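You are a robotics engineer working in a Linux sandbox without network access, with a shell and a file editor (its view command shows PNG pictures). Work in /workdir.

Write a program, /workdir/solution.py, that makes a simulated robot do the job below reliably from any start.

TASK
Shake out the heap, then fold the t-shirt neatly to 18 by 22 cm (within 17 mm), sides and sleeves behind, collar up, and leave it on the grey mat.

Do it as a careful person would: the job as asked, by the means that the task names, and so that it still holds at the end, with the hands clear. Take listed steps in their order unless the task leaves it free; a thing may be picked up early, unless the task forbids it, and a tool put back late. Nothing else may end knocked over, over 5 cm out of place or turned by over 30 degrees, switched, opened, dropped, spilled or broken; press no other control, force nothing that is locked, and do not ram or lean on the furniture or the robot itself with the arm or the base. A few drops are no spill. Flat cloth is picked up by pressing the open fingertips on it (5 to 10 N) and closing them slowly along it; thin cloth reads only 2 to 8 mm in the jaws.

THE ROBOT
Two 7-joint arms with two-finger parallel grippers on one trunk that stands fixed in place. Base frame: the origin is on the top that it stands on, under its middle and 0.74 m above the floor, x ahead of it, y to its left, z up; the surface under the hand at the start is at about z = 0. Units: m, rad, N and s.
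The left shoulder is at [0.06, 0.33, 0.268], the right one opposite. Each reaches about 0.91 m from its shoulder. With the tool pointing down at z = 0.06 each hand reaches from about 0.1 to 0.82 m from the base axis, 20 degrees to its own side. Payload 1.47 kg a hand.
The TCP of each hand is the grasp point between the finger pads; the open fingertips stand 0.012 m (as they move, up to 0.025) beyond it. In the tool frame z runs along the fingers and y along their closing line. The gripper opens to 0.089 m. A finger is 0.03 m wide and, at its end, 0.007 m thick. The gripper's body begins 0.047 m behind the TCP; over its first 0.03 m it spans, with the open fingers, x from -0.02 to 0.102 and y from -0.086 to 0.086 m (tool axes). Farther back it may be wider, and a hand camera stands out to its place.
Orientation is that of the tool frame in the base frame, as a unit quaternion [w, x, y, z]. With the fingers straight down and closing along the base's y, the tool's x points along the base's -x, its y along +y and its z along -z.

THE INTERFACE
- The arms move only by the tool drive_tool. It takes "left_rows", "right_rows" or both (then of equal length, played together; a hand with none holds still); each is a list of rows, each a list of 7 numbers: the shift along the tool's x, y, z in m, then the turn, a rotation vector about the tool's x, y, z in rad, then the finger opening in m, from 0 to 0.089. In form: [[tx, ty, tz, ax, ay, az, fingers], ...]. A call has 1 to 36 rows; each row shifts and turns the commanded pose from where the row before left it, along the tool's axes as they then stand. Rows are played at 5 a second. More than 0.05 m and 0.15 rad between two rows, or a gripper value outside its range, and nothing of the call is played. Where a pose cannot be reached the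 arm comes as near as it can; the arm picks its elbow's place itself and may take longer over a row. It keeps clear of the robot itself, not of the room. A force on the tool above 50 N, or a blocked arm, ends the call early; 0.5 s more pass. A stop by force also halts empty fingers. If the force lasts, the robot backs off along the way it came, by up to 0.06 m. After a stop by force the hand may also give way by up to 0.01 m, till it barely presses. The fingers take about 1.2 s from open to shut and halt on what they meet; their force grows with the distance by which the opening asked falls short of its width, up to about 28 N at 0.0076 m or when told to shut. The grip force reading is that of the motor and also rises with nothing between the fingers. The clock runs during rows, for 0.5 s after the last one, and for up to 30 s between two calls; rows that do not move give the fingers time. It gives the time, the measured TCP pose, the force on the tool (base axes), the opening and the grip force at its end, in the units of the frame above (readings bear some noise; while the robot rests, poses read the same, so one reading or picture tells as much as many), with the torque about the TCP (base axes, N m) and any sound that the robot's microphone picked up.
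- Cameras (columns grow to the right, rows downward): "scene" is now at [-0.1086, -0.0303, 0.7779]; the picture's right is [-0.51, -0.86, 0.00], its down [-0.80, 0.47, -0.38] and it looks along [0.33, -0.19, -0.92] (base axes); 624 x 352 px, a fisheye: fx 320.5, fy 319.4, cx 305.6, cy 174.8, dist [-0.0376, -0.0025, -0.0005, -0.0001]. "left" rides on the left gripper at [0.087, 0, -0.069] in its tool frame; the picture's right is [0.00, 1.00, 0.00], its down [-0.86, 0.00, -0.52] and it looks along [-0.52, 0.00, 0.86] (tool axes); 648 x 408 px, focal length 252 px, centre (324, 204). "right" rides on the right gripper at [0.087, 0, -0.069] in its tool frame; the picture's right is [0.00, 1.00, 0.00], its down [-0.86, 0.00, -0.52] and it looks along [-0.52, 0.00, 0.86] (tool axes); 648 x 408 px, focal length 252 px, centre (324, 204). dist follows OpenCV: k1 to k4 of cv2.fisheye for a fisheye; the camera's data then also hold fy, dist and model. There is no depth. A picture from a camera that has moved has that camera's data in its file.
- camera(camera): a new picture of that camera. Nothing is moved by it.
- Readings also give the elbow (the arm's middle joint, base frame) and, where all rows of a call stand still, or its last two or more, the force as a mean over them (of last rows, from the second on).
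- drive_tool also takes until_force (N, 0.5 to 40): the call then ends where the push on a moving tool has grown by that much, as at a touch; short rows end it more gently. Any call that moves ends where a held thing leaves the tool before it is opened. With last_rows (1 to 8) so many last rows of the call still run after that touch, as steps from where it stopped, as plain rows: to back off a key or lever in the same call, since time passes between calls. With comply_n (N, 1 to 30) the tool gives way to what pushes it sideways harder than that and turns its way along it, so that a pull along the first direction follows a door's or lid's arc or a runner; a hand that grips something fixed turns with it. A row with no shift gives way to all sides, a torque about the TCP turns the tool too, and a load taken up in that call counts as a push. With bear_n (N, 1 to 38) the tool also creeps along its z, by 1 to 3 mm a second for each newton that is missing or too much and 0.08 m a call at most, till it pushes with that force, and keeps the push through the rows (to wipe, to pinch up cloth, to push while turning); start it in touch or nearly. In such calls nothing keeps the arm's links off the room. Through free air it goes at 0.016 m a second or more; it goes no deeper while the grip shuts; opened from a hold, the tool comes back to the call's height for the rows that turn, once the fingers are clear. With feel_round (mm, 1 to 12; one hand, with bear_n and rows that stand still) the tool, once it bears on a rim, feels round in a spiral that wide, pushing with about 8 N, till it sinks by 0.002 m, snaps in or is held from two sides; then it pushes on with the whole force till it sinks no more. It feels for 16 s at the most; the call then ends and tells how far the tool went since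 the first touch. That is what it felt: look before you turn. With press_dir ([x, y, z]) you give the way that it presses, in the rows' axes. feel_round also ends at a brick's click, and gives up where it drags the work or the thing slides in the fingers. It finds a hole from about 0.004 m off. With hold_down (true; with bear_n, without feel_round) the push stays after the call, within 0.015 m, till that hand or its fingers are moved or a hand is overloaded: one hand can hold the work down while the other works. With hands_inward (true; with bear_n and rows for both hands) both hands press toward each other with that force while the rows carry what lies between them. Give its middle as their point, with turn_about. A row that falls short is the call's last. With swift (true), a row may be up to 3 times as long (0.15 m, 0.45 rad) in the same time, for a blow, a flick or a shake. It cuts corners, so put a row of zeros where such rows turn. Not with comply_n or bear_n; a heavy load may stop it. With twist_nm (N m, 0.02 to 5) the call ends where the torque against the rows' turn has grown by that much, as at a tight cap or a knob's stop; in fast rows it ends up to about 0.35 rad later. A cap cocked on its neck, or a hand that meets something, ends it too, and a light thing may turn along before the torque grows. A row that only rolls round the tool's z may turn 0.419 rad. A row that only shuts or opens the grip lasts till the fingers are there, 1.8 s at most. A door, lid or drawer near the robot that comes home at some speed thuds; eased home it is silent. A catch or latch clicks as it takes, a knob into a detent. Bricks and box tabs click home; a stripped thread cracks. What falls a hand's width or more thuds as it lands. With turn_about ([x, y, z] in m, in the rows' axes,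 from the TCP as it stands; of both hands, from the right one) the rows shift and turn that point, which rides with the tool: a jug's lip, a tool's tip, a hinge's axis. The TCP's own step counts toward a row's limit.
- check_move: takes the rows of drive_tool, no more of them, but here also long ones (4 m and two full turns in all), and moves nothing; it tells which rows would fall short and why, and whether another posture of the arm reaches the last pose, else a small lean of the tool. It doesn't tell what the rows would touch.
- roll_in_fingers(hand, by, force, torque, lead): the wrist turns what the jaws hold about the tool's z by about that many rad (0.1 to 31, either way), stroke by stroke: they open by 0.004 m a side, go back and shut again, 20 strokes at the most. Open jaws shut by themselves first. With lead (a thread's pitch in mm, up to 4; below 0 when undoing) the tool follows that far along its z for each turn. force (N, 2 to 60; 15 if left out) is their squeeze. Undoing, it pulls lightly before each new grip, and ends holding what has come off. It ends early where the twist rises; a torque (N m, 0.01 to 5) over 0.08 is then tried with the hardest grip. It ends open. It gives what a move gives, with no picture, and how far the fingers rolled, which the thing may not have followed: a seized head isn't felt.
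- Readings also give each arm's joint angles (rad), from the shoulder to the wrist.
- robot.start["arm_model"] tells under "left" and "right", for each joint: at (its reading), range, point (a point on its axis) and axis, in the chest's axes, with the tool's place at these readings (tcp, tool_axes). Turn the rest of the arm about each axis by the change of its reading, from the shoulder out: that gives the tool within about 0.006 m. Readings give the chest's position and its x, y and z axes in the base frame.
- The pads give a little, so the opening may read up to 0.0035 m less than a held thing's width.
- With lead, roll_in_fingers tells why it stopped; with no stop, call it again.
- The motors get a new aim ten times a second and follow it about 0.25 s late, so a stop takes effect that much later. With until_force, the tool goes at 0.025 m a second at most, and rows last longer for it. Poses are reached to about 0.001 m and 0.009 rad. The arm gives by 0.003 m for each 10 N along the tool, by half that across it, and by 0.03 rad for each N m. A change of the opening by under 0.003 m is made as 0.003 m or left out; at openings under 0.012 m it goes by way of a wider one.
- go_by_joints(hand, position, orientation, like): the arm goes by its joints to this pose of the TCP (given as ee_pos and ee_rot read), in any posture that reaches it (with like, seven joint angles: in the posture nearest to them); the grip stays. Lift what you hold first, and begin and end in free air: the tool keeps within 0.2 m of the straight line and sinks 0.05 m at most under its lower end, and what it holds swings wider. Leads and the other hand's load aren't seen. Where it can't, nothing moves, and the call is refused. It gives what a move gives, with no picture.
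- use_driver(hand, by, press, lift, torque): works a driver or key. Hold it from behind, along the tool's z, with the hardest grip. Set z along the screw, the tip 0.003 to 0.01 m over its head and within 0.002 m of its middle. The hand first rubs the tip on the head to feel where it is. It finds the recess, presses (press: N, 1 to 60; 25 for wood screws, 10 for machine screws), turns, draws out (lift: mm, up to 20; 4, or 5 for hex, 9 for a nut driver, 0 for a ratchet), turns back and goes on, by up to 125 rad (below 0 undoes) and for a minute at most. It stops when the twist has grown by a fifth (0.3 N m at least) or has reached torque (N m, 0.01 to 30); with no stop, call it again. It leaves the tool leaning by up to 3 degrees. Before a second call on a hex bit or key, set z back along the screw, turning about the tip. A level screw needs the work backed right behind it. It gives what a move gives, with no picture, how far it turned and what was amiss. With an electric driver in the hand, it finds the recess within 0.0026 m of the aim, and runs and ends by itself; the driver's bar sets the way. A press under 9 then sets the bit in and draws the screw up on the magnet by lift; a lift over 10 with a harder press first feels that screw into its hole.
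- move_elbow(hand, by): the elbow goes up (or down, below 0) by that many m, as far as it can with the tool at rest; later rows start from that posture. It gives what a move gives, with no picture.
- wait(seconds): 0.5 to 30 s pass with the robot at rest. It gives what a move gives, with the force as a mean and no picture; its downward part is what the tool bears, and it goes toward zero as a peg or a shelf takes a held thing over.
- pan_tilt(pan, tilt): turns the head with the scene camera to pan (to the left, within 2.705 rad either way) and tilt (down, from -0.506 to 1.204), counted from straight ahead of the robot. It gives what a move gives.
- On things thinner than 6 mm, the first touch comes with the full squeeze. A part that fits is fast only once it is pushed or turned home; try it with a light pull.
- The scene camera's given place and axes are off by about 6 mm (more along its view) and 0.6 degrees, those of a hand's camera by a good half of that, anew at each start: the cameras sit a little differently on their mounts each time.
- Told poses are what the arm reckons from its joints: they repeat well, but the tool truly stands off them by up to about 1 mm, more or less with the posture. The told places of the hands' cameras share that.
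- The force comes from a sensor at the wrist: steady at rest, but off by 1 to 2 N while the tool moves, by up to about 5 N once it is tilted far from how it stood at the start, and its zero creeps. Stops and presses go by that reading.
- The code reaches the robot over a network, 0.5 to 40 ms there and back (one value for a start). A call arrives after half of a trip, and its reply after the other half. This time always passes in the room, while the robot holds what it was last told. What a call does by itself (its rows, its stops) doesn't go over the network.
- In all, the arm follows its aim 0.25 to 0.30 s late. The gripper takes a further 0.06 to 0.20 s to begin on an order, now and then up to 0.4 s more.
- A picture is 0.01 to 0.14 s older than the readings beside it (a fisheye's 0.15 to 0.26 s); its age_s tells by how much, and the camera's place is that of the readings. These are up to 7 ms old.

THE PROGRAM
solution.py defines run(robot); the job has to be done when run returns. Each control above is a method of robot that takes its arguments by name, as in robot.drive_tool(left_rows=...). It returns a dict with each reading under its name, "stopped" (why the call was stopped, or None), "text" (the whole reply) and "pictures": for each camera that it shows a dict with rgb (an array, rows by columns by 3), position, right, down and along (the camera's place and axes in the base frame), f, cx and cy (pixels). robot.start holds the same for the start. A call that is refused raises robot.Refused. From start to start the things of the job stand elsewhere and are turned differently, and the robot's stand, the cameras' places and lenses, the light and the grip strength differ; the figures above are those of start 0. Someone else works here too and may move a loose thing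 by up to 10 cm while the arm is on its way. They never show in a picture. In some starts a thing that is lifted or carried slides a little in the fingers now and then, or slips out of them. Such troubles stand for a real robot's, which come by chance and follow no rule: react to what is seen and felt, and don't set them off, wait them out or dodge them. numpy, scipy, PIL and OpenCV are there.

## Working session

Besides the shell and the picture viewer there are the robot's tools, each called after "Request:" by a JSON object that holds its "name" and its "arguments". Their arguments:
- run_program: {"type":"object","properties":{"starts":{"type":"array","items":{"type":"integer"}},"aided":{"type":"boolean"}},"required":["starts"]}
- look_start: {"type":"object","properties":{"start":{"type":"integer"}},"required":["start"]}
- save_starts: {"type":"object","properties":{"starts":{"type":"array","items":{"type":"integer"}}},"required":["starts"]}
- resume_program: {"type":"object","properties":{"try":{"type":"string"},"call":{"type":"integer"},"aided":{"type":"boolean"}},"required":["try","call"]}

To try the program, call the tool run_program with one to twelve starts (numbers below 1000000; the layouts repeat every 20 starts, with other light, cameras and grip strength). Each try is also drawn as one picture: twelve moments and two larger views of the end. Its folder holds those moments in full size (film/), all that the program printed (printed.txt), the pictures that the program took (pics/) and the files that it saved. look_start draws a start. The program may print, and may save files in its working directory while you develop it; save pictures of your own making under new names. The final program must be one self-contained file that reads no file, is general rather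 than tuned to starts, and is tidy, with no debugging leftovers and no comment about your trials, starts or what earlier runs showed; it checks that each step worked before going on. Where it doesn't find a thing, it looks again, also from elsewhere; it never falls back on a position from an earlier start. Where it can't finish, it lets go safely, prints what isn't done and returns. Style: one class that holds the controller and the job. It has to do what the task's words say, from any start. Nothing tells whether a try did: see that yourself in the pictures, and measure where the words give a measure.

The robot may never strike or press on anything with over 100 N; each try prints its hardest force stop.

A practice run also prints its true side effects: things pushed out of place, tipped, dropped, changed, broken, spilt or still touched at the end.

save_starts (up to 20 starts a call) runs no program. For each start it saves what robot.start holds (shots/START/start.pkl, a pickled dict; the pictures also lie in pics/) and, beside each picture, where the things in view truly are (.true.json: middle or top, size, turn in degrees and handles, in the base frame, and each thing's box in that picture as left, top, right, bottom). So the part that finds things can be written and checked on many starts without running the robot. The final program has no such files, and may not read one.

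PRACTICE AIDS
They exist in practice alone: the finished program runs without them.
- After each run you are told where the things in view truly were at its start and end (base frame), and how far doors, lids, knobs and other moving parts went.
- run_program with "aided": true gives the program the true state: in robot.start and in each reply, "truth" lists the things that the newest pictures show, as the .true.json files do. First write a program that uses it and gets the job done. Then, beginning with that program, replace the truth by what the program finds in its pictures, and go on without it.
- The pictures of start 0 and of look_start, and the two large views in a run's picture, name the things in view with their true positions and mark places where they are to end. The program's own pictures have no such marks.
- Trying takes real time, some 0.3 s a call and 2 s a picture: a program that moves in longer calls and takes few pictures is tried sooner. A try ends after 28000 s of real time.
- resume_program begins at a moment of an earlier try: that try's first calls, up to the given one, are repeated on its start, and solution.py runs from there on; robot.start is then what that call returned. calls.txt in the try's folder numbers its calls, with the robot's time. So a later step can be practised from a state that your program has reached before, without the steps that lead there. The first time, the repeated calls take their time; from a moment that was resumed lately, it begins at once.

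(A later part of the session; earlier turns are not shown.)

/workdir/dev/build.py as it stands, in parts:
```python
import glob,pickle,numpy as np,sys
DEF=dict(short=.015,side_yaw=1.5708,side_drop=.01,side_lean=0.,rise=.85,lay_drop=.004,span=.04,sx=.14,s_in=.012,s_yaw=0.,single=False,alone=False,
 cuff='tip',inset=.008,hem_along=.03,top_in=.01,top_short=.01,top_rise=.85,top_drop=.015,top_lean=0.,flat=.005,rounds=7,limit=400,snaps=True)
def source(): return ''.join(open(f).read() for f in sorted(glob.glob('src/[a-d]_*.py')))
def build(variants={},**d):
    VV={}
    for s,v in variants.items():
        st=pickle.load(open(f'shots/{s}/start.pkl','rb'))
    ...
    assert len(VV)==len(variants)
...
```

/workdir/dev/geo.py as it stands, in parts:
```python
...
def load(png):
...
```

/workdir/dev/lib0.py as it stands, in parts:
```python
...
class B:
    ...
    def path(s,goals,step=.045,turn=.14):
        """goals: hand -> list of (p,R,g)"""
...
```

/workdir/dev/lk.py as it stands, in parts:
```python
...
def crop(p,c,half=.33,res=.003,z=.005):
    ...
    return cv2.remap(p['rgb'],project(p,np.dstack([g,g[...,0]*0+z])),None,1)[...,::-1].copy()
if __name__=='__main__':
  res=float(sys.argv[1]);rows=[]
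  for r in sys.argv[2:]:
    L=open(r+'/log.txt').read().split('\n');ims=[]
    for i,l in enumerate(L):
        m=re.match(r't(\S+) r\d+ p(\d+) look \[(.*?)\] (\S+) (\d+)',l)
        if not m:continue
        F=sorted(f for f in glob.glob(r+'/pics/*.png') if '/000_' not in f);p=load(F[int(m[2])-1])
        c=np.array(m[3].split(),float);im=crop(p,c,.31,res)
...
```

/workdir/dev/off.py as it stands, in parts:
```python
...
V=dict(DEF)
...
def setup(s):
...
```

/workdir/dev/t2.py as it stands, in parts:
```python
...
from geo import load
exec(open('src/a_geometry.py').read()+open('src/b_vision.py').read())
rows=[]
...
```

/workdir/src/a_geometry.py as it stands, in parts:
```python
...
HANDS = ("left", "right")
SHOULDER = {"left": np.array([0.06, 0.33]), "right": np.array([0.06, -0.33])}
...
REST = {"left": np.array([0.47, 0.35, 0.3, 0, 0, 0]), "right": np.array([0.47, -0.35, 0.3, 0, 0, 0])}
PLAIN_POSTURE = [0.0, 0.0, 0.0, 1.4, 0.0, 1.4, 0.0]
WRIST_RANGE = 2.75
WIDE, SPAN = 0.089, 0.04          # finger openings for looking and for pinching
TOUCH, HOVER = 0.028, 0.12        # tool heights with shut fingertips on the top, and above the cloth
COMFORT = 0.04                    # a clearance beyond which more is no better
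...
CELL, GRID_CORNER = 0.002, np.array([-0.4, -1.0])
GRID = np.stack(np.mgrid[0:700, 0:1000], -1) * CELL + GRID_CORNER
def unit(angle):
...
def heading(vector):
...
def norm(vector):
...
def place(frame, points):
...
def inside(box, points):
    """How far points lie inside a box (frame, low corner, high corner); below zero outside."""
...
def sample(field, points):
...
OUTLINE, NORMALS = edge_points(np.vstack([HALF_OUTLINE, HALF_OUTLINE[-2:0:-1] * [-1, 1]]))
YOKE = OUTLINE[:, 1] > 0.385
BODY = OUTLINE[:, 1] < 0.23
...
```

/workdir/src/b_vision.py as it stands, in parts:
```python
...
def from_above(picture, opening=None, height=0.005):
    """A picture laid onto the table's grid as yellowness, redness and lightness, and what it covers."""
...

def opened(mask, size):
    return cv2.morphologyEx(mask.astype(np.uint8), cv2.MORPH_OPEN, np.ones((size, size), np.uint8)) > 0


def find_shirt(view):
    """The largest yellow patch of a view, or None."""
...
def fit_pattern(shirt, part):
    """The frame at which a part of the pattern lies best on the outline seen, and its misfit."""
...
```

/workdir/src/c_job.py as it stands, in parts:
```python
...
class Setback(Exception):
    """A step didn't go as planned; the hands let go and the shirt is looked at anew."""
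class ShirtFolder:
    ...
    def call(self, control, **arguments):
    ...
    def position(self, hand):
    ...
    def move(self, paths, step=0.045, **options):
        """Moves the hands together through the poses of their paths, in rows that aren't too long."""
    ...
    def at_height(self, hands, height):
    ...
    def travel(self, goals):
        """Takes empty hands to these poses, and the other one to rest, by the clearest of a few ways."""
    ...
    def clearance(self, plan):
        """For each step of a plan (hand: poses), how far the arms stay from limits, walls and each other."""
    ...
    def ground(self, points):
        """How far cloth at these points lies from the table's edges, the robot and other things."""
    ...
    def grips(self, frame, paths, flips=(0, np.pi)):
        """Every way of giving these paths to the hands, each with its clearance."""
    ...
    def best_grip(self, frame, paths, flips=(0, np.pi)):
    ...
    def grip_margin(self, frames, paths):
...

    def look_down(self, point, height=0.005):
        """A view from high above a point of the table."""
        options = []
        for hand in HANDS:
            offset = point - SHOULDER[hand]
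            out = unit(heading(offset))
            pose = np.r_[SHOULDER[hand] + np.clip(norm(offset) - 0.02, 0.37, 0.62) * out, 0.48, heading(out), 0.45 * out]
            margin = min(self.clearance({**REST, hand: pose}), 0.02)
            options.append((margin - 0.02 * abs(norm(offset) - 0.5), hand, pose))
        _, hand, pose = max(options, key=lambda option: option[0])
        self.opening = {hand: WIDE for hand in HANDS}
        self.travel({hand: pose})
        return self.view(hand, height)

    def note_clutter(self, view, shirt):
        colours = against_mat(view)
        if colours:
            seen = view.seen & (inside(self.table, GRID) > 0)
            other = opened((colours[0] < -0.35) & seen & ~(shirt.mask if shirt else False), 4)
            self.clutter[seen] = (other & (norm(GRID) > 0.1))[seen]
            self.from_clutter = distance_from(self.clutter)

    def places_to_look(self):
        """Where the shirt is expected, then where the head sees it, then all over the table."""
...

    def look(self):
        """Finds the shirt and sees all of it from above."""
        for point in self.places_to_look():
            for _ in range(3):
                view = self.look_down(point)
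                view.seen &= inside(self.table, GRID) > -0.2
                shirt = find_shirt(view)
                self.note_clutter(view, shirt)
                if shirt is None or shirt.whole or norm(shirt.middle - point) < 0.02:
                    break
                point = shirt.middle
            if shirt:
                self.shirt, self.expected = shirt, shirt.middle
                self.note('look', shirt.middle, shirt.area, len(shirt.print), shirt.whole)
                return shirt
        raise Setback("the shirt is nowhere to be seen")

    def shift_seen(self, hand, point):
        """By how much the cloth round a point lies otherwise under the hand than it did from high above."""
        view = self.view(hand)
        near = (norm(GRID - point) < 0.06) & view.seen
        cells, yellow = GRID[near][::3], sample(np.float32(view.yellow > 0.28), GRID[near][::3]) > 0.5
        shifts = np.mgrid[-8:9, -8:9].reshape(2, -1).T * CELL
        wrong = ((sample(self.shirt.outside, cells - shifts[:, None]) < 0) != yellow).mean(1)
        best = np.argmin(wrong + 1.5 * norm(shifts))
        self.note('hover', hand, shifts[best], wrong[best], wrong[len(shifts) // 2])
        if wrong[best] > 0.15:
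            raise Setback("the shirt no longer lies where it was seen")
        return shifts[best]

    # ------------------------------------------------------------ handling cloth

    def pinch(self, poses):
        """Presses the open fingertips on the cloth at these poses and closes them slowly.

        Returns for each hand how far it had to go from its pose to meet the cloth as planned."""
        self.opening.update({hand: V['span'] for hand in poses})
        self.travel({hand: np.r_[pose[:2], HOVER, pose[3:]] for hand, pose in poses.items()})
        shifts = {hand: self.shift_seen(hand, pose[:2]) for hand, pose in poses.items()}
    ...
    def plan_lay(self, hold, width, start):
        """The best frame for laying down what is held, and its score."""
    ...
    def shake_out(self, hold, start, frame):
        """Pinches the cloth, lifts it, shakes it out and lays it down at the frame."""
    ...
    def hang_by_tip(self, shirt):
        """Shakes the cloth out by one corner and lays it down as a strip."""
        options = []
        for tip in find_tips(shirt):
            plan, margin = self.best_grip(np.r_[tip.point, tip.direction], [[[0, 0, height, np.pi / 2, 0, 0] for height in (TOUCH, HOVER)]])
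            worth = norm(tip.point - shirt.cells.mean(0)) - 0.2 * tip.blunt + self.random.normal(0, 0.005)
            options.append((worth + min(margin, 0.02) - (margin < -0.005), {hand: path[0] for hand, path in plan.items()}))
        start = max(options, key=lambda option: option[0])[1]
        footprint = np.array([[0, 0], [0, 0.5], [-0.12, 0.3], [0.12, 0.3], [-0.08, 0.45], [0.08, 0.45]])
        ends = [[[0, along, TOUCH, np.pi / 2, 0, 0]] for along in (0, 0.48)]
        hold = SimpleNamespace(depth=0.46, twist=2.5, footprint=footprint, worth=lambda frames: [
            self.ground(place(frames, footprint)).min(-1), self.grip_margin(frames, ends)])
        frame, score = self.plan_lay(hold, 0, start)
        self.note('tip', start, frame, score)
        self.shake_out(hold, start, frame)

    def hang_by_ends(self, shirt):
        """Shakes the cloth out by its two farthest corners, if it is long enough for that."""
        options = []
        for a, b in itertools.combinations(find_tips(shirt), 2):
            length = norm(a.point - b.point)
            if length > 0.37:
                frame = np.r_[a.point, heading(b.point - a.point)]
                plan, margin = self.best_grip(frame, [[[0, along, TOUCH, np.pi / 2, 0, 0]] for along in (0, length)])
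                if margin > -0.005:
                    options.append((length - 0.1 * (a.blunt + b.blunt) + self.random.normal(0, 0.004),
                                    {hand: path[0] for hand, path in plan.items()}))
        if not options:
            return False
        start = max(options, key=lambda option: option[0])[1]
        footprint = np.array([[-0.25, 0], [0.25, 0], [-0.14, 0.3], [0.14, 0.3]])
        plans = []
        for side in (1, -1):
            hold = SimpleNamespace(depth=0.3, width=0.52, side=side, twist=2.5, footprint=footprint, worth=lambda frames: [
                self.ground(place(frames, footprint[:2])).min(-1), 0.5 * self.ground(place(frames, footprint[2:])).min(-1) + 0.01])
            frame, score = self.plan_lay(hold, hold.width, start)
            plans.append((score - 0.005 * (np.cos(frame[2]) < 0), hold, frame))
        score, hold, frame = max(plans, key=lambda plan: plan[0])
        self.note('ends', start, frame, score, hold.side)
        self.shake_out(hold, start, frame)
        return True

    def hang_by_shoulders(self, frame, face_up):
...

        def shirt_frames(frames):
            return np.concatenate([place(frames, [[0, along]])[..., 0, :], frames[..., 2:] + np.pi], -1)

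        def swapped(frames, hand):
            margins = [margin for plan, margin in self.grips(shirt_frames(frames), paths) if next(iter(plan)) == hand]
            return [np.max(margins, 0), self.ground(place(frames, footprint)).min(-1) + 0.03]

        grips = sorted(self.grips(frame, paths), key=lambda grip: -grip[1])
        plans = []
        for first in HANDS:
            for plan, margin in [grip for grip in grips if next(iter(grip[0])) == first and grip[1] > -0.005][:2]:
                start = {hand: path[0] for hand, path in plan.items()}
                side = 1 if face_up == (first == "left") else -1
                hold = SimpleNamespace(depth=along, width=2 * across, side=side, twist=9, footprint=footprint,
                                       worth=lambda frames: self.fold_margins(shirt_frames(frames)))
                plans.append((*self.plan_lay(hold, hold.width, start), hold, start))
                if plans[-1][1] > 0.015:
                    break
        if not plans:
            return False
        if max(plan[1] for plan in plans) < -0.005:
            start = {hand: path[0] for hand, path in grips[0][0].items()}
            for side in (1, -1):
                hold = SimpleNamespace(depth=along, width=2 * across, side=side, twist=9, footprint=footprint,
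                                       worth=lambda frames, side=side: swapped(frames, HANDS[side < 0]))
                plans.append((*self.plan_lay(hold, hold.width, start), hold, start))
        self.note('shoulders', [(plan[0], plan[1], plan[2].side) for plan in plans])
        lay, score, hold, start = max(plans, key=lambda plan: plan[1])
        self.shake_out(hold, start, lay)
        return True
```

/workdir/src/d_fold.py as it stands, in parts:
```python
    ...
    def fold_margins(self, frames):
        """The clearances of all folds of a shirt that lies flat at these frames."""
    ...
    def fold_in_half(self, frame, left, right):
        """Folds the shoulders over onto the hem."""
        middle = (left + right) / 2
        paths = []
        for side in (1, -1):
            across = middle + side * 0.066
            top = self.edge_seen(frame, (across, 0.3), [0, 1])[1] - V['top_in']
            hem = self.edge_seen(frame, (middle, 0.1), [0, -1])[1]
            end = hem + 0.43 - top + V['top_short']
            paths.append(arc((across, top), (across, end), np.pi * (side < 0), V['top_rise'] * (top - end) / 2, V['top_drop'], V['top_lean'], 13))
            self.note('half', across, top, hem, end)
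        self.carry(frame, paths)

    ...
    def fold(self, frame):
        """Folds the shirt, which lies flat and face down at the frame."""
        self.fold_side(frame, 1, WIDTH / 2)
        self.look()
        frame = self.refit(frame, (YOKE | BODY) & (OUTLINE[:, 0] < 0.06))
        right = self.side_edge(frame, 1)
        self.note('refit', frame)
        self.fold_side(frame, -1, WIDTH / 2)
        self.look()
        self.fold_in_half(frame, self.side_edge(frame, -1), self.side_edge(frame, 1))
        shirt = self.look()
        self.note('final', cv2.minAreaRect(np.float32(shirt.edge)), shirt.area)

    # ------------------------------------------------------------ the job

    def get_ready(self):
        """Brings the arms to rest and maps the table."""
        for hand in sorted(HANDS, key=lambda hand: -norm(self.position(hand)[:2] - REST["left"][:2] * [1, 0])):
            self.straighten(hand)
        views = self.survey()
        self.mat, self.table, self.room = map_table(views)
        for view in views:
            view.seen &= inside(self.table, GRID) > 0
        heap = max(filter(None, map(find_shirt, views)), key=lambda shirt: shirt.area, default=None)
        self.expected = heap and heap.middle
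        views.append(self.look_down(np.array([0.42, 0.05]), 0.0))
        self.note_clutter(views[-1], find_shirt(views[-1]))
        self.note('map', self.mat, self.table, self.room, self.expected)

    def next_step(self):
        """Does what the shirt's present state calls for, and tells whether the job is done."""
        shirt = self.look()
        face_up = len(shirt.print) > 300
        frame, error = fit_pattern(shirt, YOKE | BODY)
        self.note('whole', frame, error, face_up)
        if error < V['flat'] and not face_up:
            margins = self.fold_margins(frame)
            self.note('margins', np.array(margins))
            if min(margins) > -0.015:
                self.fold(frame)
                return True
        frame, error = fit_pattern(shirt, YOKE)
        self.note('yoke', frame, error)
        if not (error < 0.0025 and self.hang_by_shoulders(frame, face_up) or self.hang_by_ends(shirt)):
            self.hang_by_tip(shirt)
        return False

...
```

```bash
cd /workdir && python3 - <<'E'
p='src/c_job.py';s=open(p).read()
old=s[s.index('    def look_down'):s.index('    def note_clutter')]
new='''    def look_down(self, point, opening=WIDE, height=0.005):
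        """A view from high above a point of the table, with the fingers at its near border."""
        options = []
        for hand in HANDS:
            radius, out = norm(point - SHOULDER[hand]), unit(heading(point - SHOULDER[hand]))
            lean = np.clip((radius - 0.25) / 0.63, 0, 0.45)
            spot = SHOULDER[hand] + np.clip(radius + 0.12 - 0.63 * lean, 0.37, 0.62) * out
            pose = np.r_[spot, 0.48, heading(out), lean * out]
            margin = min(self.clearance({**REST, hand: pose}), 0.02)
            options.append((margin - 0.02 * abs(radius - 0.45), hand, pose))
        _, hand, pose = max(options, key=lambda option: option[0])
        self.opening = {hand: opening for hand in HANDS}
        self.travel({hand: pose})
        while abs(self.reading[hand + "_opening"] - opening) > 0.005:
            self.move({hand: [pose] * 3})
        return self.view(hand, height)

'''
s=s.replace(old,new)
old=s[s.index('    def look(self)'):s.index('    # ------------------------------------------------------------ handling cloth')]
new='''    def look(self):
        """Finds the shirt and sees all of it from above."""
        for point in self.places_to_look():
            view = None
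            for opening in (WIDE, WIDE, 0.012):
                view = merged(self.look_down(point, opening), view)
                view.seen &= inside(self.table, GRID) > -0.2
                shirt = find_shirt(view)
                self.note_clutter(view, shirt)
                if shirt is None or shirt.whole and norm(shirt.middle - point) < 0.12:
                    break
                point = shirt.middle
            if shirt:
                self.shirt, self.expected = shirt, shirt.middle
                self.note('look', shirt.middle, shirt.area, len(shirt.print), shirt.whole)
                return shirt
        raise Setback("the shirt is nowhere to be seen")

    def shift_seen(self, hand, point):
        """By how much the cloth round a point lies otherwise under the hand than it did from high above."""
        view = self.view(hand)

        def differing(radius, shifts):
            near = (norm(GRID - point) < radius) & view.seen
            cells, yellow = GRID[near][::3], view.yellow[near][::3] > 0.28
            return ((sample(self.shirt.outside, cells - shifts[:, None]) < 0) != yellow).mean(1)

        shifts = np.mgrid[-8:9, -8:9].reshape(2, -1).T * CELL
        wrong = differing(0.06, shifts)
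        best = np.argmin(wrong + 1.5 * norm(shifts))
        self.note('hover', hand, shifts[best], wrong[best], wrong[len(shifts) // 2], differing(0.18, shifts[best, None]))
        if wrong[best] > 0.25:
            raise Setback("the shirt no longer lies where it was seen")
        return shifts[best]

'''
s=s.replace(old,new)
s=s.replace("""0.5 * self.ground(place(frames, footprint[2:])).min(-1) + 0.01])""","""0.5 * self.ground(place(frames, footprint[2:])).min(-1) + 0.01,
                COMFORT - 0.1 * norm(place(frames, [[0, 0.13]])[..., 0, :] - MIDDLE)])""")
s=s.replace("""self.ground(place(frames, footprint)).min(-1), self.grip_margin(frames, ends)])""","""self.ground(place(frames, footprint)).min(-1), self.grip_margin(frames, ends),
            COMFORT - 0.05 * norm(place(frames, [[0, 0.25]])[..., 0, :] - MIDDLE)])""")
old=s[s.index('        def swapped'):]
new='''        grips = sorted(self.grips(frame, paths), key=lambda grip: -grip[1])
        plans = []
        for first in HANDS:
            for plan, margin in [grip for grip in grips if next(iter(grip[0])) == first and grip[1] > -0.005][:2]:
                start = {hand: path[0] for hand, path in plan.items()}
                for side in (1, -1):
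                    hold = SimpleNamespace(depth=along, width=2 * across, side=side, twist=9, footprint=footprint,
                                           worth=lambda frames: self.fold_margins(shirt_frames(frames)))
                    plans.append((*self.plan_lay(hold, hold.width, start), hold, start))
                if max(plan[1] for plan in plans) > 0.015:
                    break
        if not plans:
            return False
        self.note('shoulders', [(plan[0], plan[1], plan[2].side) for plan in plans])
        lay, score, hold, start = max(plans, key=lambda plan: plan[1])
        if score < -0.01:
            return False
        self.shake_out(hold, start, lay)
        return True
'''
s=s.replace(old,new)
open(p,'w').write(s)

p='src/a_geometry.py';s=open(p).read()
s=s.replace('''PLAIN_POSTURE =''','''MIDDLE = np.array([0.38, 0.02])    # where both hands work best
PLAIN_POSTURE =''');open(p,'w').write(s)

p='src/b_vision.py';s=open(p).read()
s=s.replace('''def opened(mask''','''def merged(view, earlier):
    """A view with its gaps filled from an earlier one."""
    if earlier is None:
        return view
    layers = {name: np.where(view.seen, layer, getattr(earlier, name)) for name, layer in vars(view).items()}
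    return SimpleNamespace(**layers)


def opened(mask''');open(p,'w').write(s)

p='src/d_fold.py';s=open(p).read()
s=s.replace("self.look_down(np.array([0.42, 0.05]), 0.0)","self.look_down(MIDDLE, height=0.0)")
s=s.replace("if error < V['flat'] and not face_up:","if error < V['flat']:").replace("error < 0.0025 and","error < V['yoke'] and")
s=s.replace("""        for side in (1, -1):
            across = middle + side * 0.066""","""        for side in (1, -1) if V['top_hands'] == 2 else (0,):
            across = middle + side * 0.066""")
s=s.replace("np.pi * (side < 0), V['top_rise']","np.pi * (side < 0) + V['top_yaw'], V['top_rise']")
s=s.replace("""        self.note('final', cv2.minAreaRect(np.float32(shirt.edge)), shirt.area)
""","""        self.note('final', cv2.minAreaRect(np.float32(shirt.edge)), shirt.area)
        self.snap('final')
        self.slide(frame, np.array(V['slide_at']), np.array(V['slide_by']))
        shirt = self.look()
        self.note('final', cv2.minAreaRect(np.float32(shirt.edge)), shirt.area)

    def slide(self, frame, start, shift):
        yaw = heading(shift)
        plan, margin = self.best_grip(frame, [[[*start, TOUCH, yaw, 0, 0], [*(start + shift), TOUCH, yaw, 0, 0]]])
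        (hand, path), = plan.items()
        self.note('slide', hand, path, margin)
        self.opening[hand] = WIDE
        self.travel({hand: np.r_[path[0, :2], HOVER, path[0, 3:]]})
        self.move({hand: [np.r_[path[0, :2], 0.04, path[0, 3:]]]})
        self.call("drive_tool", **{hand + "_rows": [[0.0] * 6 + [WIDE]] * 2}, bear_n=V['slide_n'])
        self.note('pressed', self.position(hand), self.reading[hand + "_ft_force"])
        self.move({hand: [np.r_[path[1, :2], self.position(hand)[2], path[1, 3:]]]}, step=0.01, bear_n=V['slide_n'])
        self.note('slid', self.position(hand), self.reading[hand + "_ft_force"])
        self.snap('slid', hand)
        self.move(self.at_height([hand], HOVER))
""")
open(p,'w').write(s)
p='dev/build.py';s=open(p).read()
s=s.replace("flat=.005,","flat=.006,yoke=.0032,top_hands=2,top_yaw=0.,slide_at=(0,.15),slide_by=(0,.08),slide_n=4,")
open(p,'w').write(s)
E
cat > dev/b1.py <<'E'
import sys;sys.path.insert(0,'dev')
from build import build
K='sx s_in s_yaw side_yaw inset cuff side_lean alone top_in top_lean top_hands top_yaw slide_at slide_by slide_n'.split()
F=((0,.17),(0,.08));S=((.04,.11),(.08,0));B=((0,.07),(0,-.04))
T={1:(.14,.012,0,1.57,.008,'tip',0,0,.01,0,2,0,*F,4),3:(.11,.012,0,0,.008,'tip',0,0,.003,0,1,0,*S,4),6:(.17,.012,0,1.57,.008,'mid',0,0,.01,.5,2,0,*B,4),
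7:(.14,.004,0,1.57,.002,'tip',0,0,.02,0,1,0,*F,2),8:(.14,.008,1.57,0,.004,'mid',0,0,.003,.5,2,0,*S,2),11:(.11,.004,0,1.57,.008,'tip',.5,0,.02,.5,2,0,*F,8),
12:(.17,.004,0,1.57,.008,'tip',0,1,.01,0,1,1.57,*S,8),19:(.11,.008,1.57,0,.008,'tip',.5,0,.01,.5,1,0,*B,2),21:(.17,.008,1.57,1.57,.002,'mid',.5,0,.003,0,2,0,*S,4),
27:(.14,.012,0,1.57,.008,'tip',0,0,.01,0,2,0,*F,4),31:(.14,.002,0,0,.008,'mid',0,1,.003,.5,1,0,*B,8),39:(.12,.008,0,1.57,.015,'tip',.5,0,.02,.5,1,1.57,*F,4)}
VV={s:dict(zip(K,v)) for s,v in T.items()};VV[27]['span']=.03
build(VV,limit=300)
E
python3 dev/mock.py 2>&1 | cut -c1-160 | grep -v -e hover -e held | tail -22; python3 dev/b1.py
```

```text
  t64.4 look [0.381 0.022] 0.07855999999999999 0 True
  t64.4 final ((0.3821979761123657, 0.024019800126552582), (0.4445825517177582, 0.18229080736637115), 5.710590839385986) 0.07855999999999999
  t64.4 slide right [[0.311 0.018 0.028 0.102 0.    0.   ] [0.391 0.026 0.028 0.102 0.    0.   ]] 0.039578029765083435
  t69.6 pressed [0.311 0.018 0.04 ] [0, 0, 0]
  t71.7 slid [0.391 0.026 0.04 ] [0, 0, 0]
  t76.0 look [0.381 0.022] 0.07855999999999999 0 True
  t76.0 final ((0.3821979761123657, 0.024019800126552582), (0.4445825517177582, 0.18229080736637115), 5.710590839385986) 0.07855999999999999
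True 1.1360292434692383
  t76.0 look [0.383 0.021] 0.14926399999999998 0 True
  t76.0 shoulders [(array([0.592, 0.01 , 3.174]), np.float64(0.019025593874830892), 1), (array([ 0.266, -0.118,  1.079]), np.float64(-0.0005204951692515361), -1
  t87.5 stretch 0.28000000000000014 0.0
True 4.077086448669434
  t98.1 shoulders [(array([ 0.592,  0.013, -3.113]), np.float64(0.019103117496187698), 1), (array([ 0.262, -0.132,  1.021]), np.float64(-0.003082251330308947), 
  t108.4 stretch 0.28 0.0
  t109.1 stretch 0.31000000000000005 0.0
True 3.825777530670166
  t119.7 ends {'right': array([ 0.292, -0.225,  0.028,  1.385,  0.   ,  0.   ]), 'left': array([ 0.384,  0.267,  0.028, -1.756,  0.   ,  0.   ])} [ 0.274 -0.08 
  t133.2 stretch 0.49975223012421216 0.0
  t133.9 stretch 0.5297522301242121 0.0
0.7597548961639404
  t143.4 tip {'right': array([ 0.292, -0.225,  0.028,  1.271, -0.   ,  0.   ])} [ 0.601 -0.13   2.587] 0.03902060031979778
0.5181460380554199
```

Request:
{"name": "run_program", "arguments": {"starts": [1,3,6,7,8,11,12,19,21,27,31,39], "aided": true}}

```text
start 1: the program ran to its end; ended at 292 s after 133 calls; force stops 0; side effects: none; picture: runs/013_start1/film.png
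truly, at the start (base frame, m): grey mat top [0.195, 0.02, 0.0], turned -90.0 degrees; yellow t-shirt middle [0.336, -0.485, 0.032], its own corners (two of the hem, then the upper outer ends) [[0.345, -0.406, 0.001], [0.339, -0.479, 0.001], [0.228, -0.513, 0.001], [0.421, -0.446, 0.001]], the middle of its top edge [0.295, -0.563, 0.005], 20% lying open
truly, at the end (base frame, m): grey mat top [0.195, 0.02, 0.0], turned -90.0 degrees; yellow t-shirt middle [0.462, -0.004, 0.004], its own corners (two of the hem, then the upper outer ends) [[0.237, -0.166, 0.014], [0.244, 0.146, 0.003], [0.562, 0.233, 0.009], [0.532, -0.138, 0.02]], the middle of its top edge [0.652, -0.004, 0.002], 92% lying open; tea towel middle [0.296, 0.433, 0.017], its own corners [[0.334, 0.561, 0.001], [0.306, 0.468, 0.001], [0.186, 0.341, 0.001], [0.399, 0.377, 0.001]], 30% lying open
t286.5 r2156 p31 held [('l', 0.0032, array([0.598, 0.147, 0.032]), [-0.5, -0.9,  t291.9 r2178 p31 end

start 3: the program ran to its end; ended at 301 s after 146 calls; force stops 1, the hardest at 50 N; side effects: tee is still touched; picture: runs/013_start3/film.png
truly, at the start (base frame, m): grey mat top [0.145, -0.13, 0.0], turned -90.0 degrees; yellow t-shirt middle [0.197, -0.62, 0.032], its own corners (two of the hem, then the upper outer ends) [[0.181, -0.542, 0.001], [0.198, -0.613, 0.001], [0.103, -0.68, 0.001], [0.265, -0.556, 0.001]], the middle of its top edge [0.183, -0.706, 0.005], 21% lying open
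truly, at the end (base frame, m): grey mat top [0.145, -0.13, 0.0], turned -90.0 degrees; yellow t-shirt middle [0.346, -0.046, 0.332], its own corners (two of the hem, then the upper outer ends) [[0.252, -0.157, 0.122], [0.29, 0.071, 0.117], [0.388, 0.133, 0.408], [0.407, -0.195, 0.396]], the middle of its top edge [0.38, -0.045, 0.5], 17% lying open
Starting over: stopped in row 6 (right hand): the force on the tool passed its limit at 50 N (the readings are from after the stop); the commanded pose is now the measured one
t300.7 r2301 p29 LIMIT t300.7 r2301 p29 end

start 6: the program ran to its end; ended at 303 s after 149 calls; force stops 0; side effects: tee is still touched; blue towel is still touched; pressed on wally- with the arm or base; picture: runs/013_start6/film.png
truly, at the start (base frame, m): grey mat top [0.195, -0.08, 0.0], turned -90.0 degrees; yellow t-shirt middle [0.308, -0.606, 0.032], its own corners (two of the hem, then the upper outer ends) [[0.29, -0.528, 0.001], [0.309, -0.599, 0.001], [0.216, -0.668, 0.001], [0.375, -0.54, 0.001]], the middle of its top edge [0.296, -0.692, 0.005], 20% lying open
truly, at the end (base frame, m): grey mat top [0.195, -0.08, 0.0], turned -90.0 degrees; yellow t-shirt middle [0.446, -0.037, 0.013], its own corners (two of the hem, then the upper outer ends) [[0.33, 0.208, 0.018], [0.389, -0.022, 0.001], [0.564, -0.261, 0.024], [0.466, 0.114, 0.004]], the middle of its top edge [0.514, -0.144, 0.002], 32% lying open; tea towel middle [0.295, 0.329, 0.015], its own corners [[0.334, 0.461, 0.001], [0.306, 0.367, 0.001], [0.185, 0.229, 0.001], [0.403, 0.253, 0.001]], 31% lying open
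Starting over: stopped in row 1 (left hand): the arm was blocked (forearm on something outside); the commanded pose is now the measured one
t303.0 r2126 p32 LIMIT t303.0 r2126 p32 end

start 7: the program ran to its end; ended at 303 s after 142 calls; force stops 0; side effects: none; picture: runs/013_start7/film.png
truly, at the start (base frame, m): grey mat top [0.195, 0.02, 0.0], turned -90.0 degrees; yellow t-shirt middle [0.333, -0.463, 0.032], its own corners (two of the hem, then the upper outer ends) [[0.347, -0.384, 0.001], [0.337, -0.457, 0.001], [0.224, -0.485, 0.001], [0.42, -0.429, 0.001]], the middle of its top edge [0.289, -0.538, 0.005], 21% lying open
truly, at the end (base frame, m): grey mat top [0.195, 0.02, 0.0], turned -90.0 degrees; yellow t-shirt middle [0.463, -0.007, 0.004], its own corners (two of the hem, then the upper outer ends) [[0.244, -0.184, 0.002], [0.233, 0.132, 0.013], [0.55, 0.23, 0.006], [0.542, -0.218, 0.023]], the middle of its top edge [0.65, 0.005, 0.002], 94% lying open; tea towel middle [0.296, 0.433, 0.017], its own corners [[0.334, 0.561, 0.001], [0.306, 0.468, 0.001], [0.186, 0.341, 0.001], [0.399, 0.377, 0.001]], 30% lying open
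t303.5 r2116 p33 LIMIT t303.5 r2116 p33 end

start 8: the program ran to its end; ended at 301 s after 153 calls; force stops 0; side effects: none; picture: runs/013_start8/film.png
truly, at the start (base frame, m): grey mat top [0.195, 0.02, 0.0], turned -90.0 degrees; yellow t-shirt middle [0.24, -0.442, 0.032], its own corners (two of the hem, then the upper outer ends) [[0.223, -0.364, 0.001], [0.241, -0.435, 0.001], [0.147, -0.502, 0.001], [0.308, -0.377, 0.001]], the middle of its top edge [0.227, -0.528, 0.005], 20% lying open
truly, at the end (base frame, m): grey mat top [0.195, 0.02, 0.0], turned -90.0 degrees; yellow t-shirt middle [0.361, -0.011, 0.023], its own corners (two of the hem, then the upper outer ends) [[0.234, -0.055, 0.017], [0.26, 0.033, 0.013], [0.336, 0.042, 0.033], [0.439, -0.069, 0.02]], the middle of its top edge [0.342, -0.046, 0.052], 20% lying open; tea towel middle [0.295, 0.433, 0.017], its own corners [[0.334, 0.561, 0.001], [0.306, 0.468, 0.001], [0.186, 0.341, 0.001], [0.399, 0.377, 0.001]], 30% lying open
t300.8 r2221 p43 LIMIT t300.8 r2221 p43 end

start 11: the program ran to its end; ended at 276 s after 139 calls; force stops 0; side effects: none; picture: runs/013_start11/film.png
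truly, at the start (base frame, m): grey mat top [0.195, 0.12, 0.0], turned -90.0 degrees; yellow t-shirt middle [0.312, -0.377, 0.032], its own corners (two of the hem, then the upper outer ends) [[0.32, -0.298, 0.001], [0.315, -0.371, 0.001], [0.205, -0.407, 0.001], [0.396, -0.336, 0.001]], the middle of its top edge [0.273, -0.455, 0.005], 21% lying open
truly, at the end (base frame, m): grey mat top [0.195, 0.12, 0.0], turned -90.0 degrees; yellow t-shirt middle [0.456, -0.003, 0.005], its own corners (two of the hem, then the upper outer ends) [[0.223, -0.132, 0.01], [0.241, 0.154, 0.011], [0.558, 0.219, 0.009], [0.528, -0.156, 0.01]], the middle of its top edge [0.651, -0.025, 0.003], 89% lying open; tea towel middle [0.295, 0.533, 0.017], its own corners [[0.334, 0.661, 0.001], [0.306, 0.568, 0.001], [0.186, 0.441, 0.001], [0.399, 0.477, 0.001]], 30% lying open
t270.1 r2084 p30 held [('l', 0.0027, array([0.624, 0.103, 0.033]), [0.0, -1.5, 0 t275.8 r2108 p30 end

start 12: the program ran to its end; ended at 301 s after 137 calls; force stops 0; side effects: tee is still touched; picture: runs/013_start12/film.png
truly, at the start (base frame, m): grey mat top [0.195, 0.12, 0.0], turned -90.0 degrees; yellow t-shirt middle [0.339, -0.371, 0.032], its own corners (two of the hem, then the upper outer ends) [[0.337, -0.291, 0.001], [0.342, -0.364, 0.001], [0.237, -0.414, 0.001], [0.417, -0.319, 0.001]], the middle of its top edge [0.311, -0.453, 0.005], 20% lying open
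truly, at the end (base frame, m): grey mat top [0.195, 0.12, 0.0], turned -90.0 degrees; yellow t-shirt middle [0.154, -0.018, 0.278], its own corners (two of the hem, then the upper outer ends) [[0.111, -0.186, 0.065], [0.112, 0.121, 0.059], [0.15, 0.232, 0.383], [0.158, -0.245, 0.384]], the middle of its top edge [0.203, -0.007, 0.385], 22% lying open
t300.6 r2187 p31 LIMIT t300.6 r2187 p31 end

start 19: the program ran to its end; ended at 284 s after 148 calls; force stops 0; side effects: none; picture: runs/013_start19/film.png
truly, at the start (base frame, m): grey mat top [0.195, 0.02, 0.0], turned -90.0 degrees; yellow t-shirt middle [0.349, -0.516, 0.032], its own corners (two of the hem, then the upper outer ends) [[0.365, -0.438, 0.001], [0.353, -0.51, 0.001], [0.239, -0.535, 0.001], [0.437, -0.484, 0.001]], the middle of its top edge [0.303, -0.59, 0.005], 21% lying open
truly, at the end (base frame, m): grey mat top [0.195, 0.02, 0.0], turned -90.0 degrees; yellow t-shirt middle [0.331, 0.022, 0.023], its own corners (two of the hem, then the upper outer ends) [[0.211, 0.062, 0.013], [0.228, -0.034, 0.007], [0.352, -0.03, 0.043], [0.402, 0.067, 0.044]], the middle of its top edge [0.234, 0.045, 0.019], 20% lying open; tea towel middle [0.296, 0.433, 0.017], its own corners [[0.334, 0.561, 0.001], [0.306, 0.468, 0.001], [0.186, 0.341, 0.001], [0.399, 0.377, 0.001]], 30% lying open
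t279.3 r2066 p41 final ((0.31714093685150146, 0.030366718769073486), (0.15360088 t283.8 r2070 p41 end

start 21: the program ran to its end; ended at 280 s after 127 calls; force stops 0; side effects: none; picture: runs/013_start21/film.png
truly, at the start (base frame, m): grey mat top [0.195, 0.02, 0.0], turned -90.0 degrees; yellow t-shirt middle [0.336, -0.485, 0.032], its own corners (two of the hem, then the upper outer ends) [[0.345, -0.406, 0.001], [0.339, -0.479, 0.001], [0.228, -0.513, 0.001], [0.421, -0.446, 0.001]], the middle of its top edge [0.296, -0.562, 0.005], 20% lying open
truly, at the end (base frame, m): grey mat top [0.195, 0.02, 0.0], turned -90.0 degrees; yellow t-shirt middle [0.276, -0.076, 0.014], its own corners (two of the hem, then the upper outer ends) [[0.193, -0.114, 0.023], [0.324, -0.024, 0.026], [0.444, 0.036, 0.001], [0.175, -0.106, 0.053]], the middle of its top edge [0.333, -0.061, 0.025], 32% lying open; tea towel middle [0.295, 0.433, 0.017], its own corners [[0.334, 0.561, 0.001], [0.306, 0.468, 0.001], [0.186, 0.341, 0.001], [0.399, 0.377, 0.001]], 30% lying open
Starting over: stopped in row 14 (left hand): the held thing left the tool; the commanded pose is now the measured one
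t274.4 r2189 p28 held [('r', 0.0093, array([ 0.179, -0.108,  0.038]), [2.9, 1.9, t279.9 r2214 p28 end

start 27: the program ran to its end; ended at 232 s after 128 calls; force stops 0; side effects: none; picture: runs/013_start27/film.png
truly, at the start (base frame, m): grey mat top [0.195, 0.02, 0.0], turned -90.0 degrees; yellow t-shirt middle [0.333, -0.462, 0.032], its own corners (two of the hem, then the upper outer ends) [[0.347, -0.384, 0.001], [0.337, -0.457, 0.001], [0.224, -0.484, 0.001], [0.421, -0.428, 0.001]], the middle of its top edge [0.289, -0.538, 0.005], 21% lying open
truly, at the end (base frame, m): grey mat top [0.195, 0.02, 0.0], turned -90.0 degrees; yellow t-shirt middle [0.355, -0.006, 0.013], its own corners (two of the hem, then the upper outer ends) [[0.231, -0.022, 0.019], [0.243, 0.024, 0.014], [0.334, -0.057, 0.009], [0.361, 0.032, 0.024]], the middle of its top edge [0.303, 0.009, 0.028], 28% lying open; tea towel middle [0.295, 0.433, 0.017], its own corners [[0.334, 0.561, 0.001], [0.306, 0.468, 0.001], [0.186, 0.341, 0.001], [0.399, 0.377, 0.001]], 30% lying open
t228.2 r1744 p40 final ((0.34423407912254333, -0.003935664892196655), (0.1799978 t232.0 r1749 p40 end

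start 31: the program ran to its end; ended at 285 s after 135 calls; force stops 0; side effects: none; picture: runs/013_start31/film.png
truly, at the start (base frame, m): grey mat top [0.195, 0.12, 0.0], turned -90.0 degrees; yellow t-shirt middle [0.312, -0.377, 0.032], its own corners (two of the hem, then the upper outer ends) [[0.32, -0.298, 0.001], [0.315, -0.371, 0.001], [0.205, -0.407, 0.001], [0.396, -0.336, 0.001]], the middle of its top edge [0.273, -0.455, 0.005], 21% lying open
truly, at the end (base frame, m): grey mat top [0.195, 0.12, 0.0], turned -90.0 degrees; yellow t-shirt middle [0.466, -0.011, 0.004], its own corners (two of the hem, then the upper outer ends) [[0.247, -0.155, 0.013], [0.236, 0.147, 0.01], [0.554, 0.228, 0.013], [0.56, -0.233, 0.003]], the middle of its top edge [0.652, -0.008, 0.002], 92% lying open; tea towel middle [0.295, 0.533, 0.017], its own corners [[0.334, 0.661, 0.001], [0.306, 0.568, 0.001], [0.186, 0.441, 0.001], [0.399, 0.477, 0.001]], 30% lying open
t279.4 r2171 p31 held [('l', 0.0027, array([0.606, 0.148, 0.032]), [-0.5, -1.1,  t285.1 r2190 p31 end

start 39: the program ran to its end; ended at 291 s after 134 calls; force stops 0; side effects: none; picture: runs/013_start39/film.png
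truly, at the start (base frame, m): grey mat top [0.195, 0.02, 0.0], turned -90.0 degrees; yellow t-shirt middle [0.349, -0.516, 0.032], its own corners (two of the hem, then the upper outer ends) [[0.365, -0.438, 0.001], [0.353, -0.51, 0.001], [0.239, -0.535, 0.001], [0.437, -0.484, 0.001]], the middle of its top edge [0.303, -0.59, 0.005], 21% lying open
truly, at the end (base frame, m): grey mat top [0.195, 0.02, 0.0], turned -90.0 degrees; yellow t-shirt middle [0.472, -0.003, 0.005], its own corners (two of the hem, then the upper outer ends) [[0.239, -0.162, 0.006], [0.257, 0.155, 0.002], [0.546, 0.156, 0.023], [0.532, -0.12, 0.02]], the middle of its top edge [0.659, -0.008, 0.002], 88% lying open; tea towel middle [0.296, 0.433, 0.017], its own corners [[0.334, 0.561, 0.001], [0.306, 0.468, 0.001], [0.186, 0.341, 0.001], [0.399, 0.377, 0.001]], 30% lying open
t285.6 r2171 p30 held [('l', 0.0036, array([0.614, 0.125, 0.031]), [0.0, 0.0, 1. t291.2 r2191 p30 end
```

```bash
cd /workdir; python3 dev/lk.py .0036 runs/013_start{1,3,6,7,8,11}; cp pics/s.png pics/s1.png; python3 dev/lk.py .0036 runs/013_start{12,19,21,27,31,39}
```

```text
(no output)
```

View /workdir/pics/s1.png

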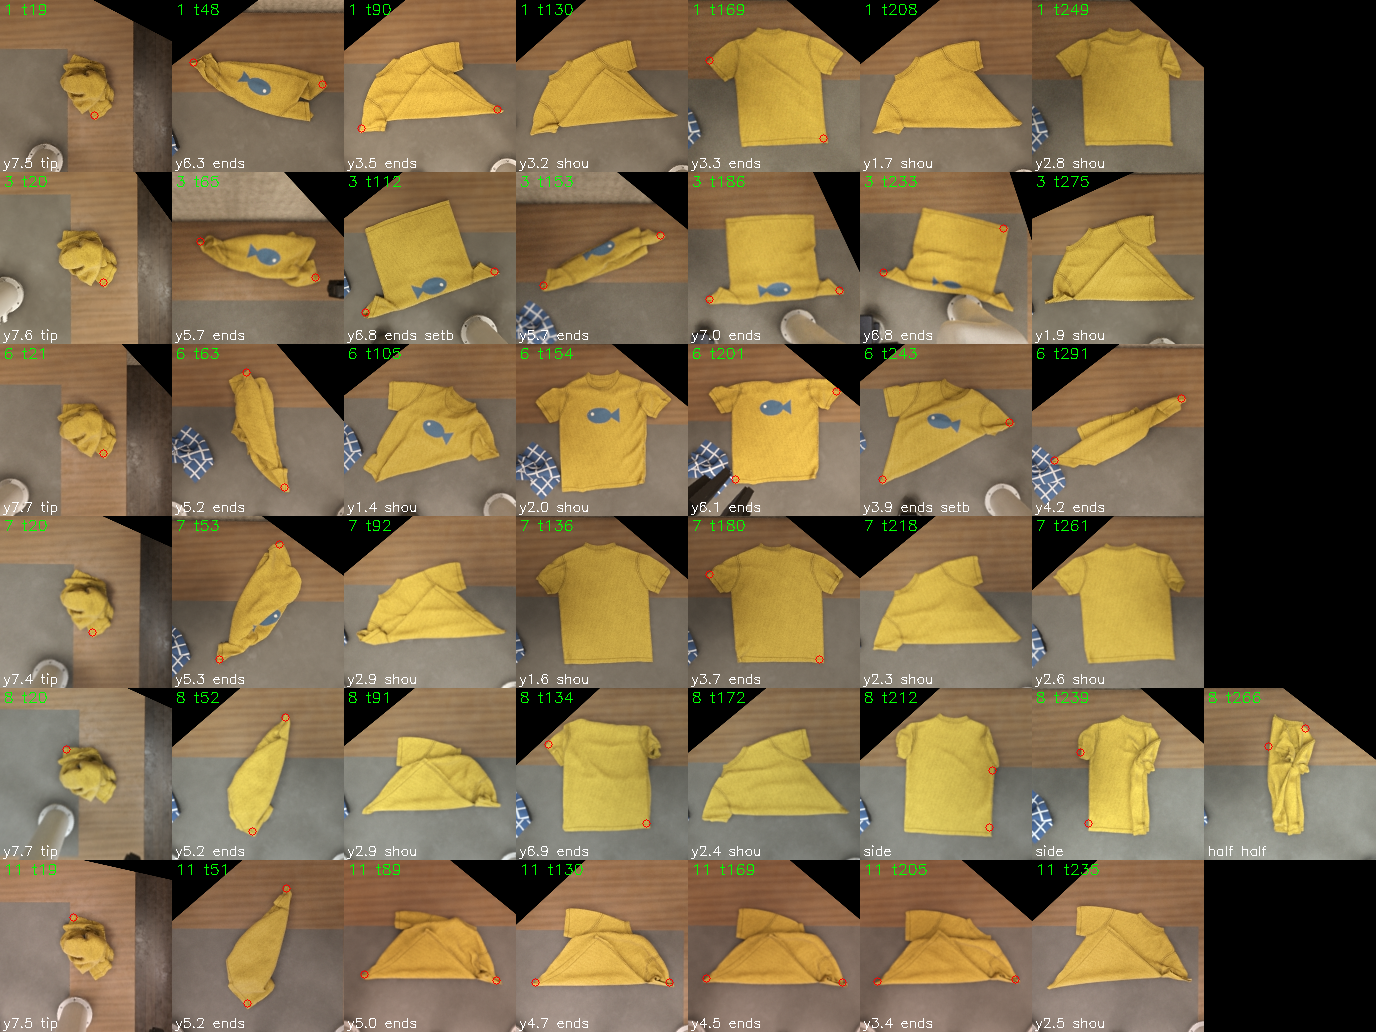

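View /workdir/pics/s.png

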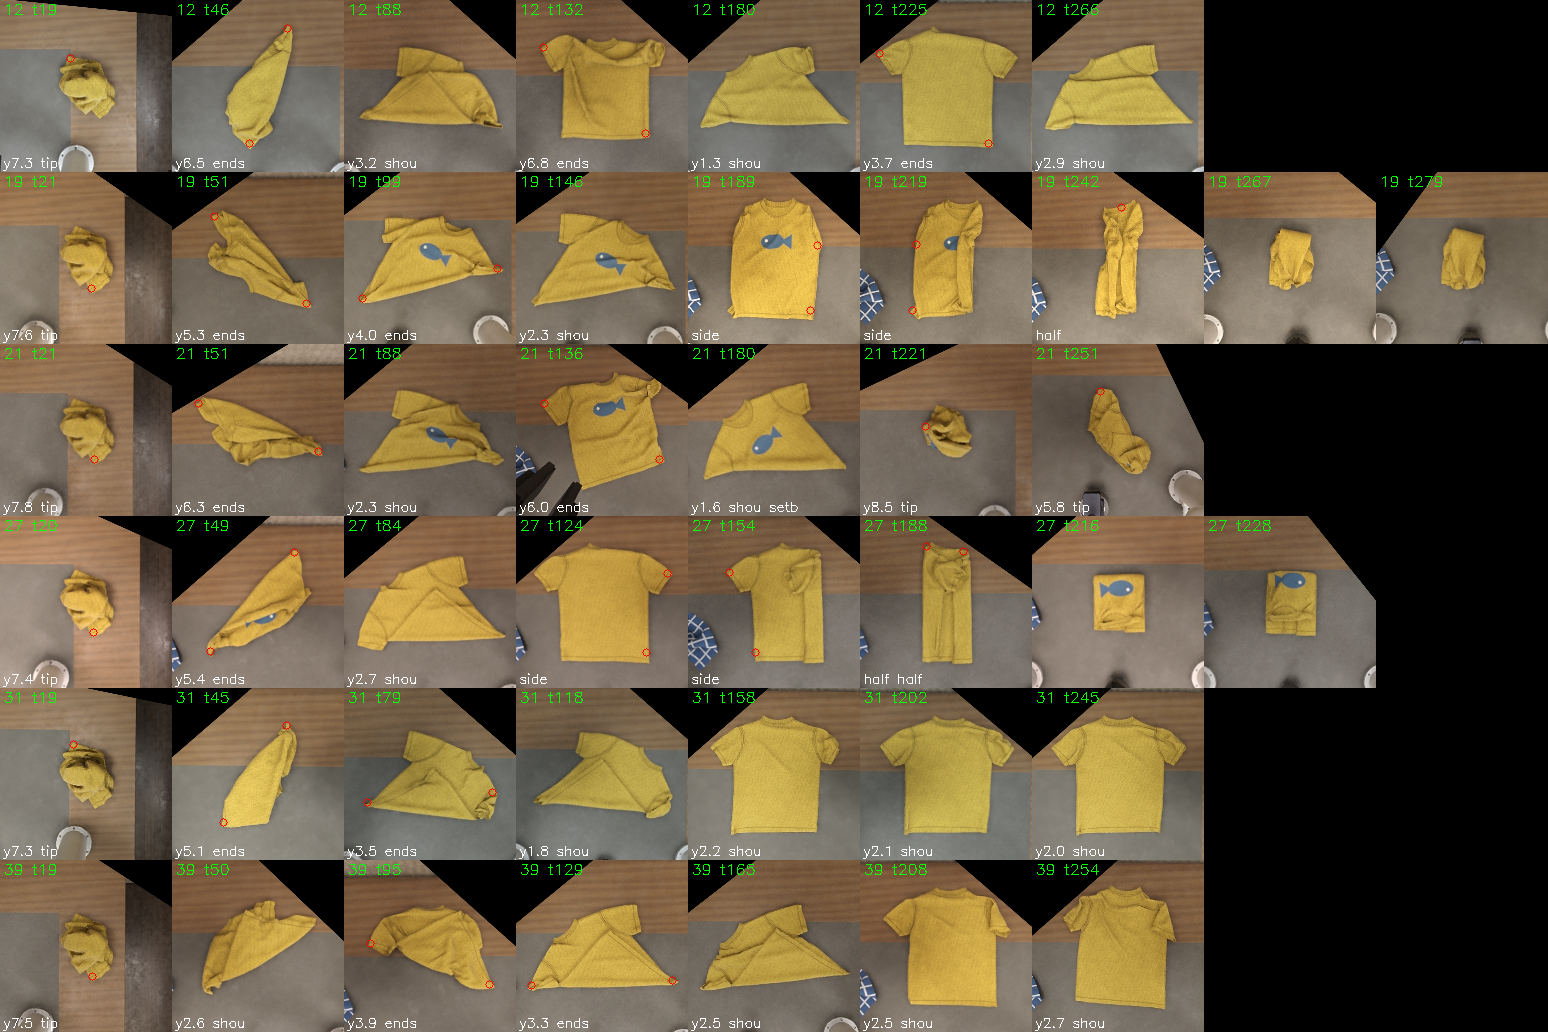

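```bash
cd /workdir && cat > dev/fl.py <<'E'
# chosen looks, large, with the fitted pattern:  fl.py res cols run:t ...
exec(open('dev/lk.py').read().split("if __name__")[0])
res=float(sys.argv[1]);cols=int(sys.argv[2]);half=float(sys.argv[3]);ims=[]
for a in sys.argv[4:]:
    r,ts=a.split(':');r='runs/'+r.replace('_','_start')
    for t in ts.split(','):
      for l in open(r+'/log.txt'):
        m=re.match(r't(\S+) r\d+ p(\d+) look \[(.*?)\] (\S+) (\d+)',l)
        if m and int(float(m[1]))==int(t):
            F=sorted(f for f in glob.glob(r+'/pics/*.png') if '/000_' not in f);p=load(F[int(m[2])-1])
            c=np.array(m[3].split(),float);im=crop(p,c,half,res);s=find_shirt(from_above(p,WIDE));fr,e=fit_pattern(s,YOKE|BODY)
            if s.area>.1:
              for q in np.int32((c+half-place(fr,OUTLINE))/res+.5):cv2.circle(im,(int(q[1]),int(q[0])),1,(255,0,0),-1)
            cv2.putText(im,'%s t%s w%.1f'%(r.split('start')[1],t,e*1e3),(3,14),0,.5,(0,255,0),1);ims.append(im)
while len(ims)%cols:ims.append(ims[0]*0)
cv2.imwrite('pics/s.png',np.vstack([np.hstack(ims[j:j+cols]) for j in range(0,len(ims),cols)]))
E
python3 dev/fl.py .0014 4 .28 013_1:169,249 013_6:154 013_7:136,180 013_12:225 013_27:124 013_31:158,202,245 013_39:208 013_19:189
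for r in 3 6 21; do grep -B7 setback runs/013_start$r/log.txt | sed 's/TRUTH.*//' | cut -c1-250; done
```

```text
t119.5 r788 p13 hover left [ 0.004 -0.002] 0.0245 0.0479 [0.014]
t129.8 r887 p13 held [('r', 0.0043, array([ 0.275, -0.387,  0.026]), [0.6, 0.2, 4.3]), ('l', 0.0035, array([0.131, 0.065, 0.026]), [-1.4, 0.4, 7.5])]
t135.2 r981 p13 held [('r', 0.0043, array([ 0.506, -0.329,  0.429]), [-0.3, 0.2, -0.1]), ('l', 0.0035, array([0.321, 0.121, 0.43 ]), [0.0, -0.3, -0.4])]
t135.2 r981 p13 stretch 0.4871 0.2883
t136.0 r992 p13 stretch 0.5171 3.0270
t139.5 r1048 p13 held [('l', 0.0035, array([0.317, 0.13 , 0.43 ]), [0.3, -2.1, -0.6]), ('r', 0.0043, array([ 0.51 , -0.338,  0.43 ]), [-0.7, 1.3, -0.4])]
t139.5 r1049 p14 snap hang
t141.2 r1076 p14 setback stopped in row 6 (right hand): the force on the tool passed its limit at 50 N (the readings are from after the stop); the commanded pose is now the measured one
t264.7 r1855 p28 elbow left 0.0975 [-0.0283, 0.4418, 0.529] [ 0.298  0.223  0.43  -1.116  0.     0.   ]
t267.0 r1875 p28 held [('l', 0.0036, array([0.298, 0.223, 0.431]), [0.5, -0.7, -0.4]), ('r', 0.0036, array([ 0.518, -0.226,  0.431]), [-0.3, 0.0, -0.1])]
t267.0 r1875 p28 stretch 0.4995 0.4902
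t269.7 r1898 p28 elbow left 0.0738 [-0.0669, 0.398, 0.5279] [ 0.292  0.236  0.43  -1.116  0.     0.   ]
t269.7 r1898 p28 stretch 0.5295 1.5843
t273.4 r1944 p28 held [('l', 0.0036, array([0.294, 0.231, 0.43 ]), [0.8, -1.0, -0.6]), ('r', 0.0036, array([ 0.521, -0.234,  0.43 ]), [-0.7, 0.0, -0.2])]
t273.4 r1947 p29 snap hang
t278.7 r1998 p29 setback stopped in row 1 (left hand): the arm was blocked (forearm on something outside); the commanded pose is now the measured one
t180.2 r1364 p21 look [ 0.429 -0.046] 0.1013 838 True 
t180.2 r1364 p21 whole [ 0.185 -0.198  0.748] 0.0082 True
t180.2 r1365 p21 yoke [ 0.182 -0.195  0.742] 0.0016
t180.2 r1372 p21 shoulders [(array([ 0.592, -0.019, -3.216]), np.float64(0.009384365929089313), 1), (array([ 0.293,  0.057, -1.117]), np.float64(-0.0007528907916283865), -1), (array([ 0.577,  0.021, -3.031]), np.float64(0.0011523465799547934), 1), (a
t190.8 r1382 p22 hover right [0. 0.] 0.0075 0.0075 [0.026]
t190.8 r1383 p23 hover left [0. 0.] 0.0074 0.0074 [0.032]
t204.6 r1520 p23 held [('r', 0.0038, array([ 0.572, -0.067,  0.027]), [-0.9, 0.7, 6.0]), ('l', 0.0019, array([0.343, 0.18 , 0.026]), [0.3, -1.8, 6.0])]
t207.8 r1582 p23 setback stopped in row 14 (left hand): the held thing left the tool; the commanded pose is now the measured one
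```

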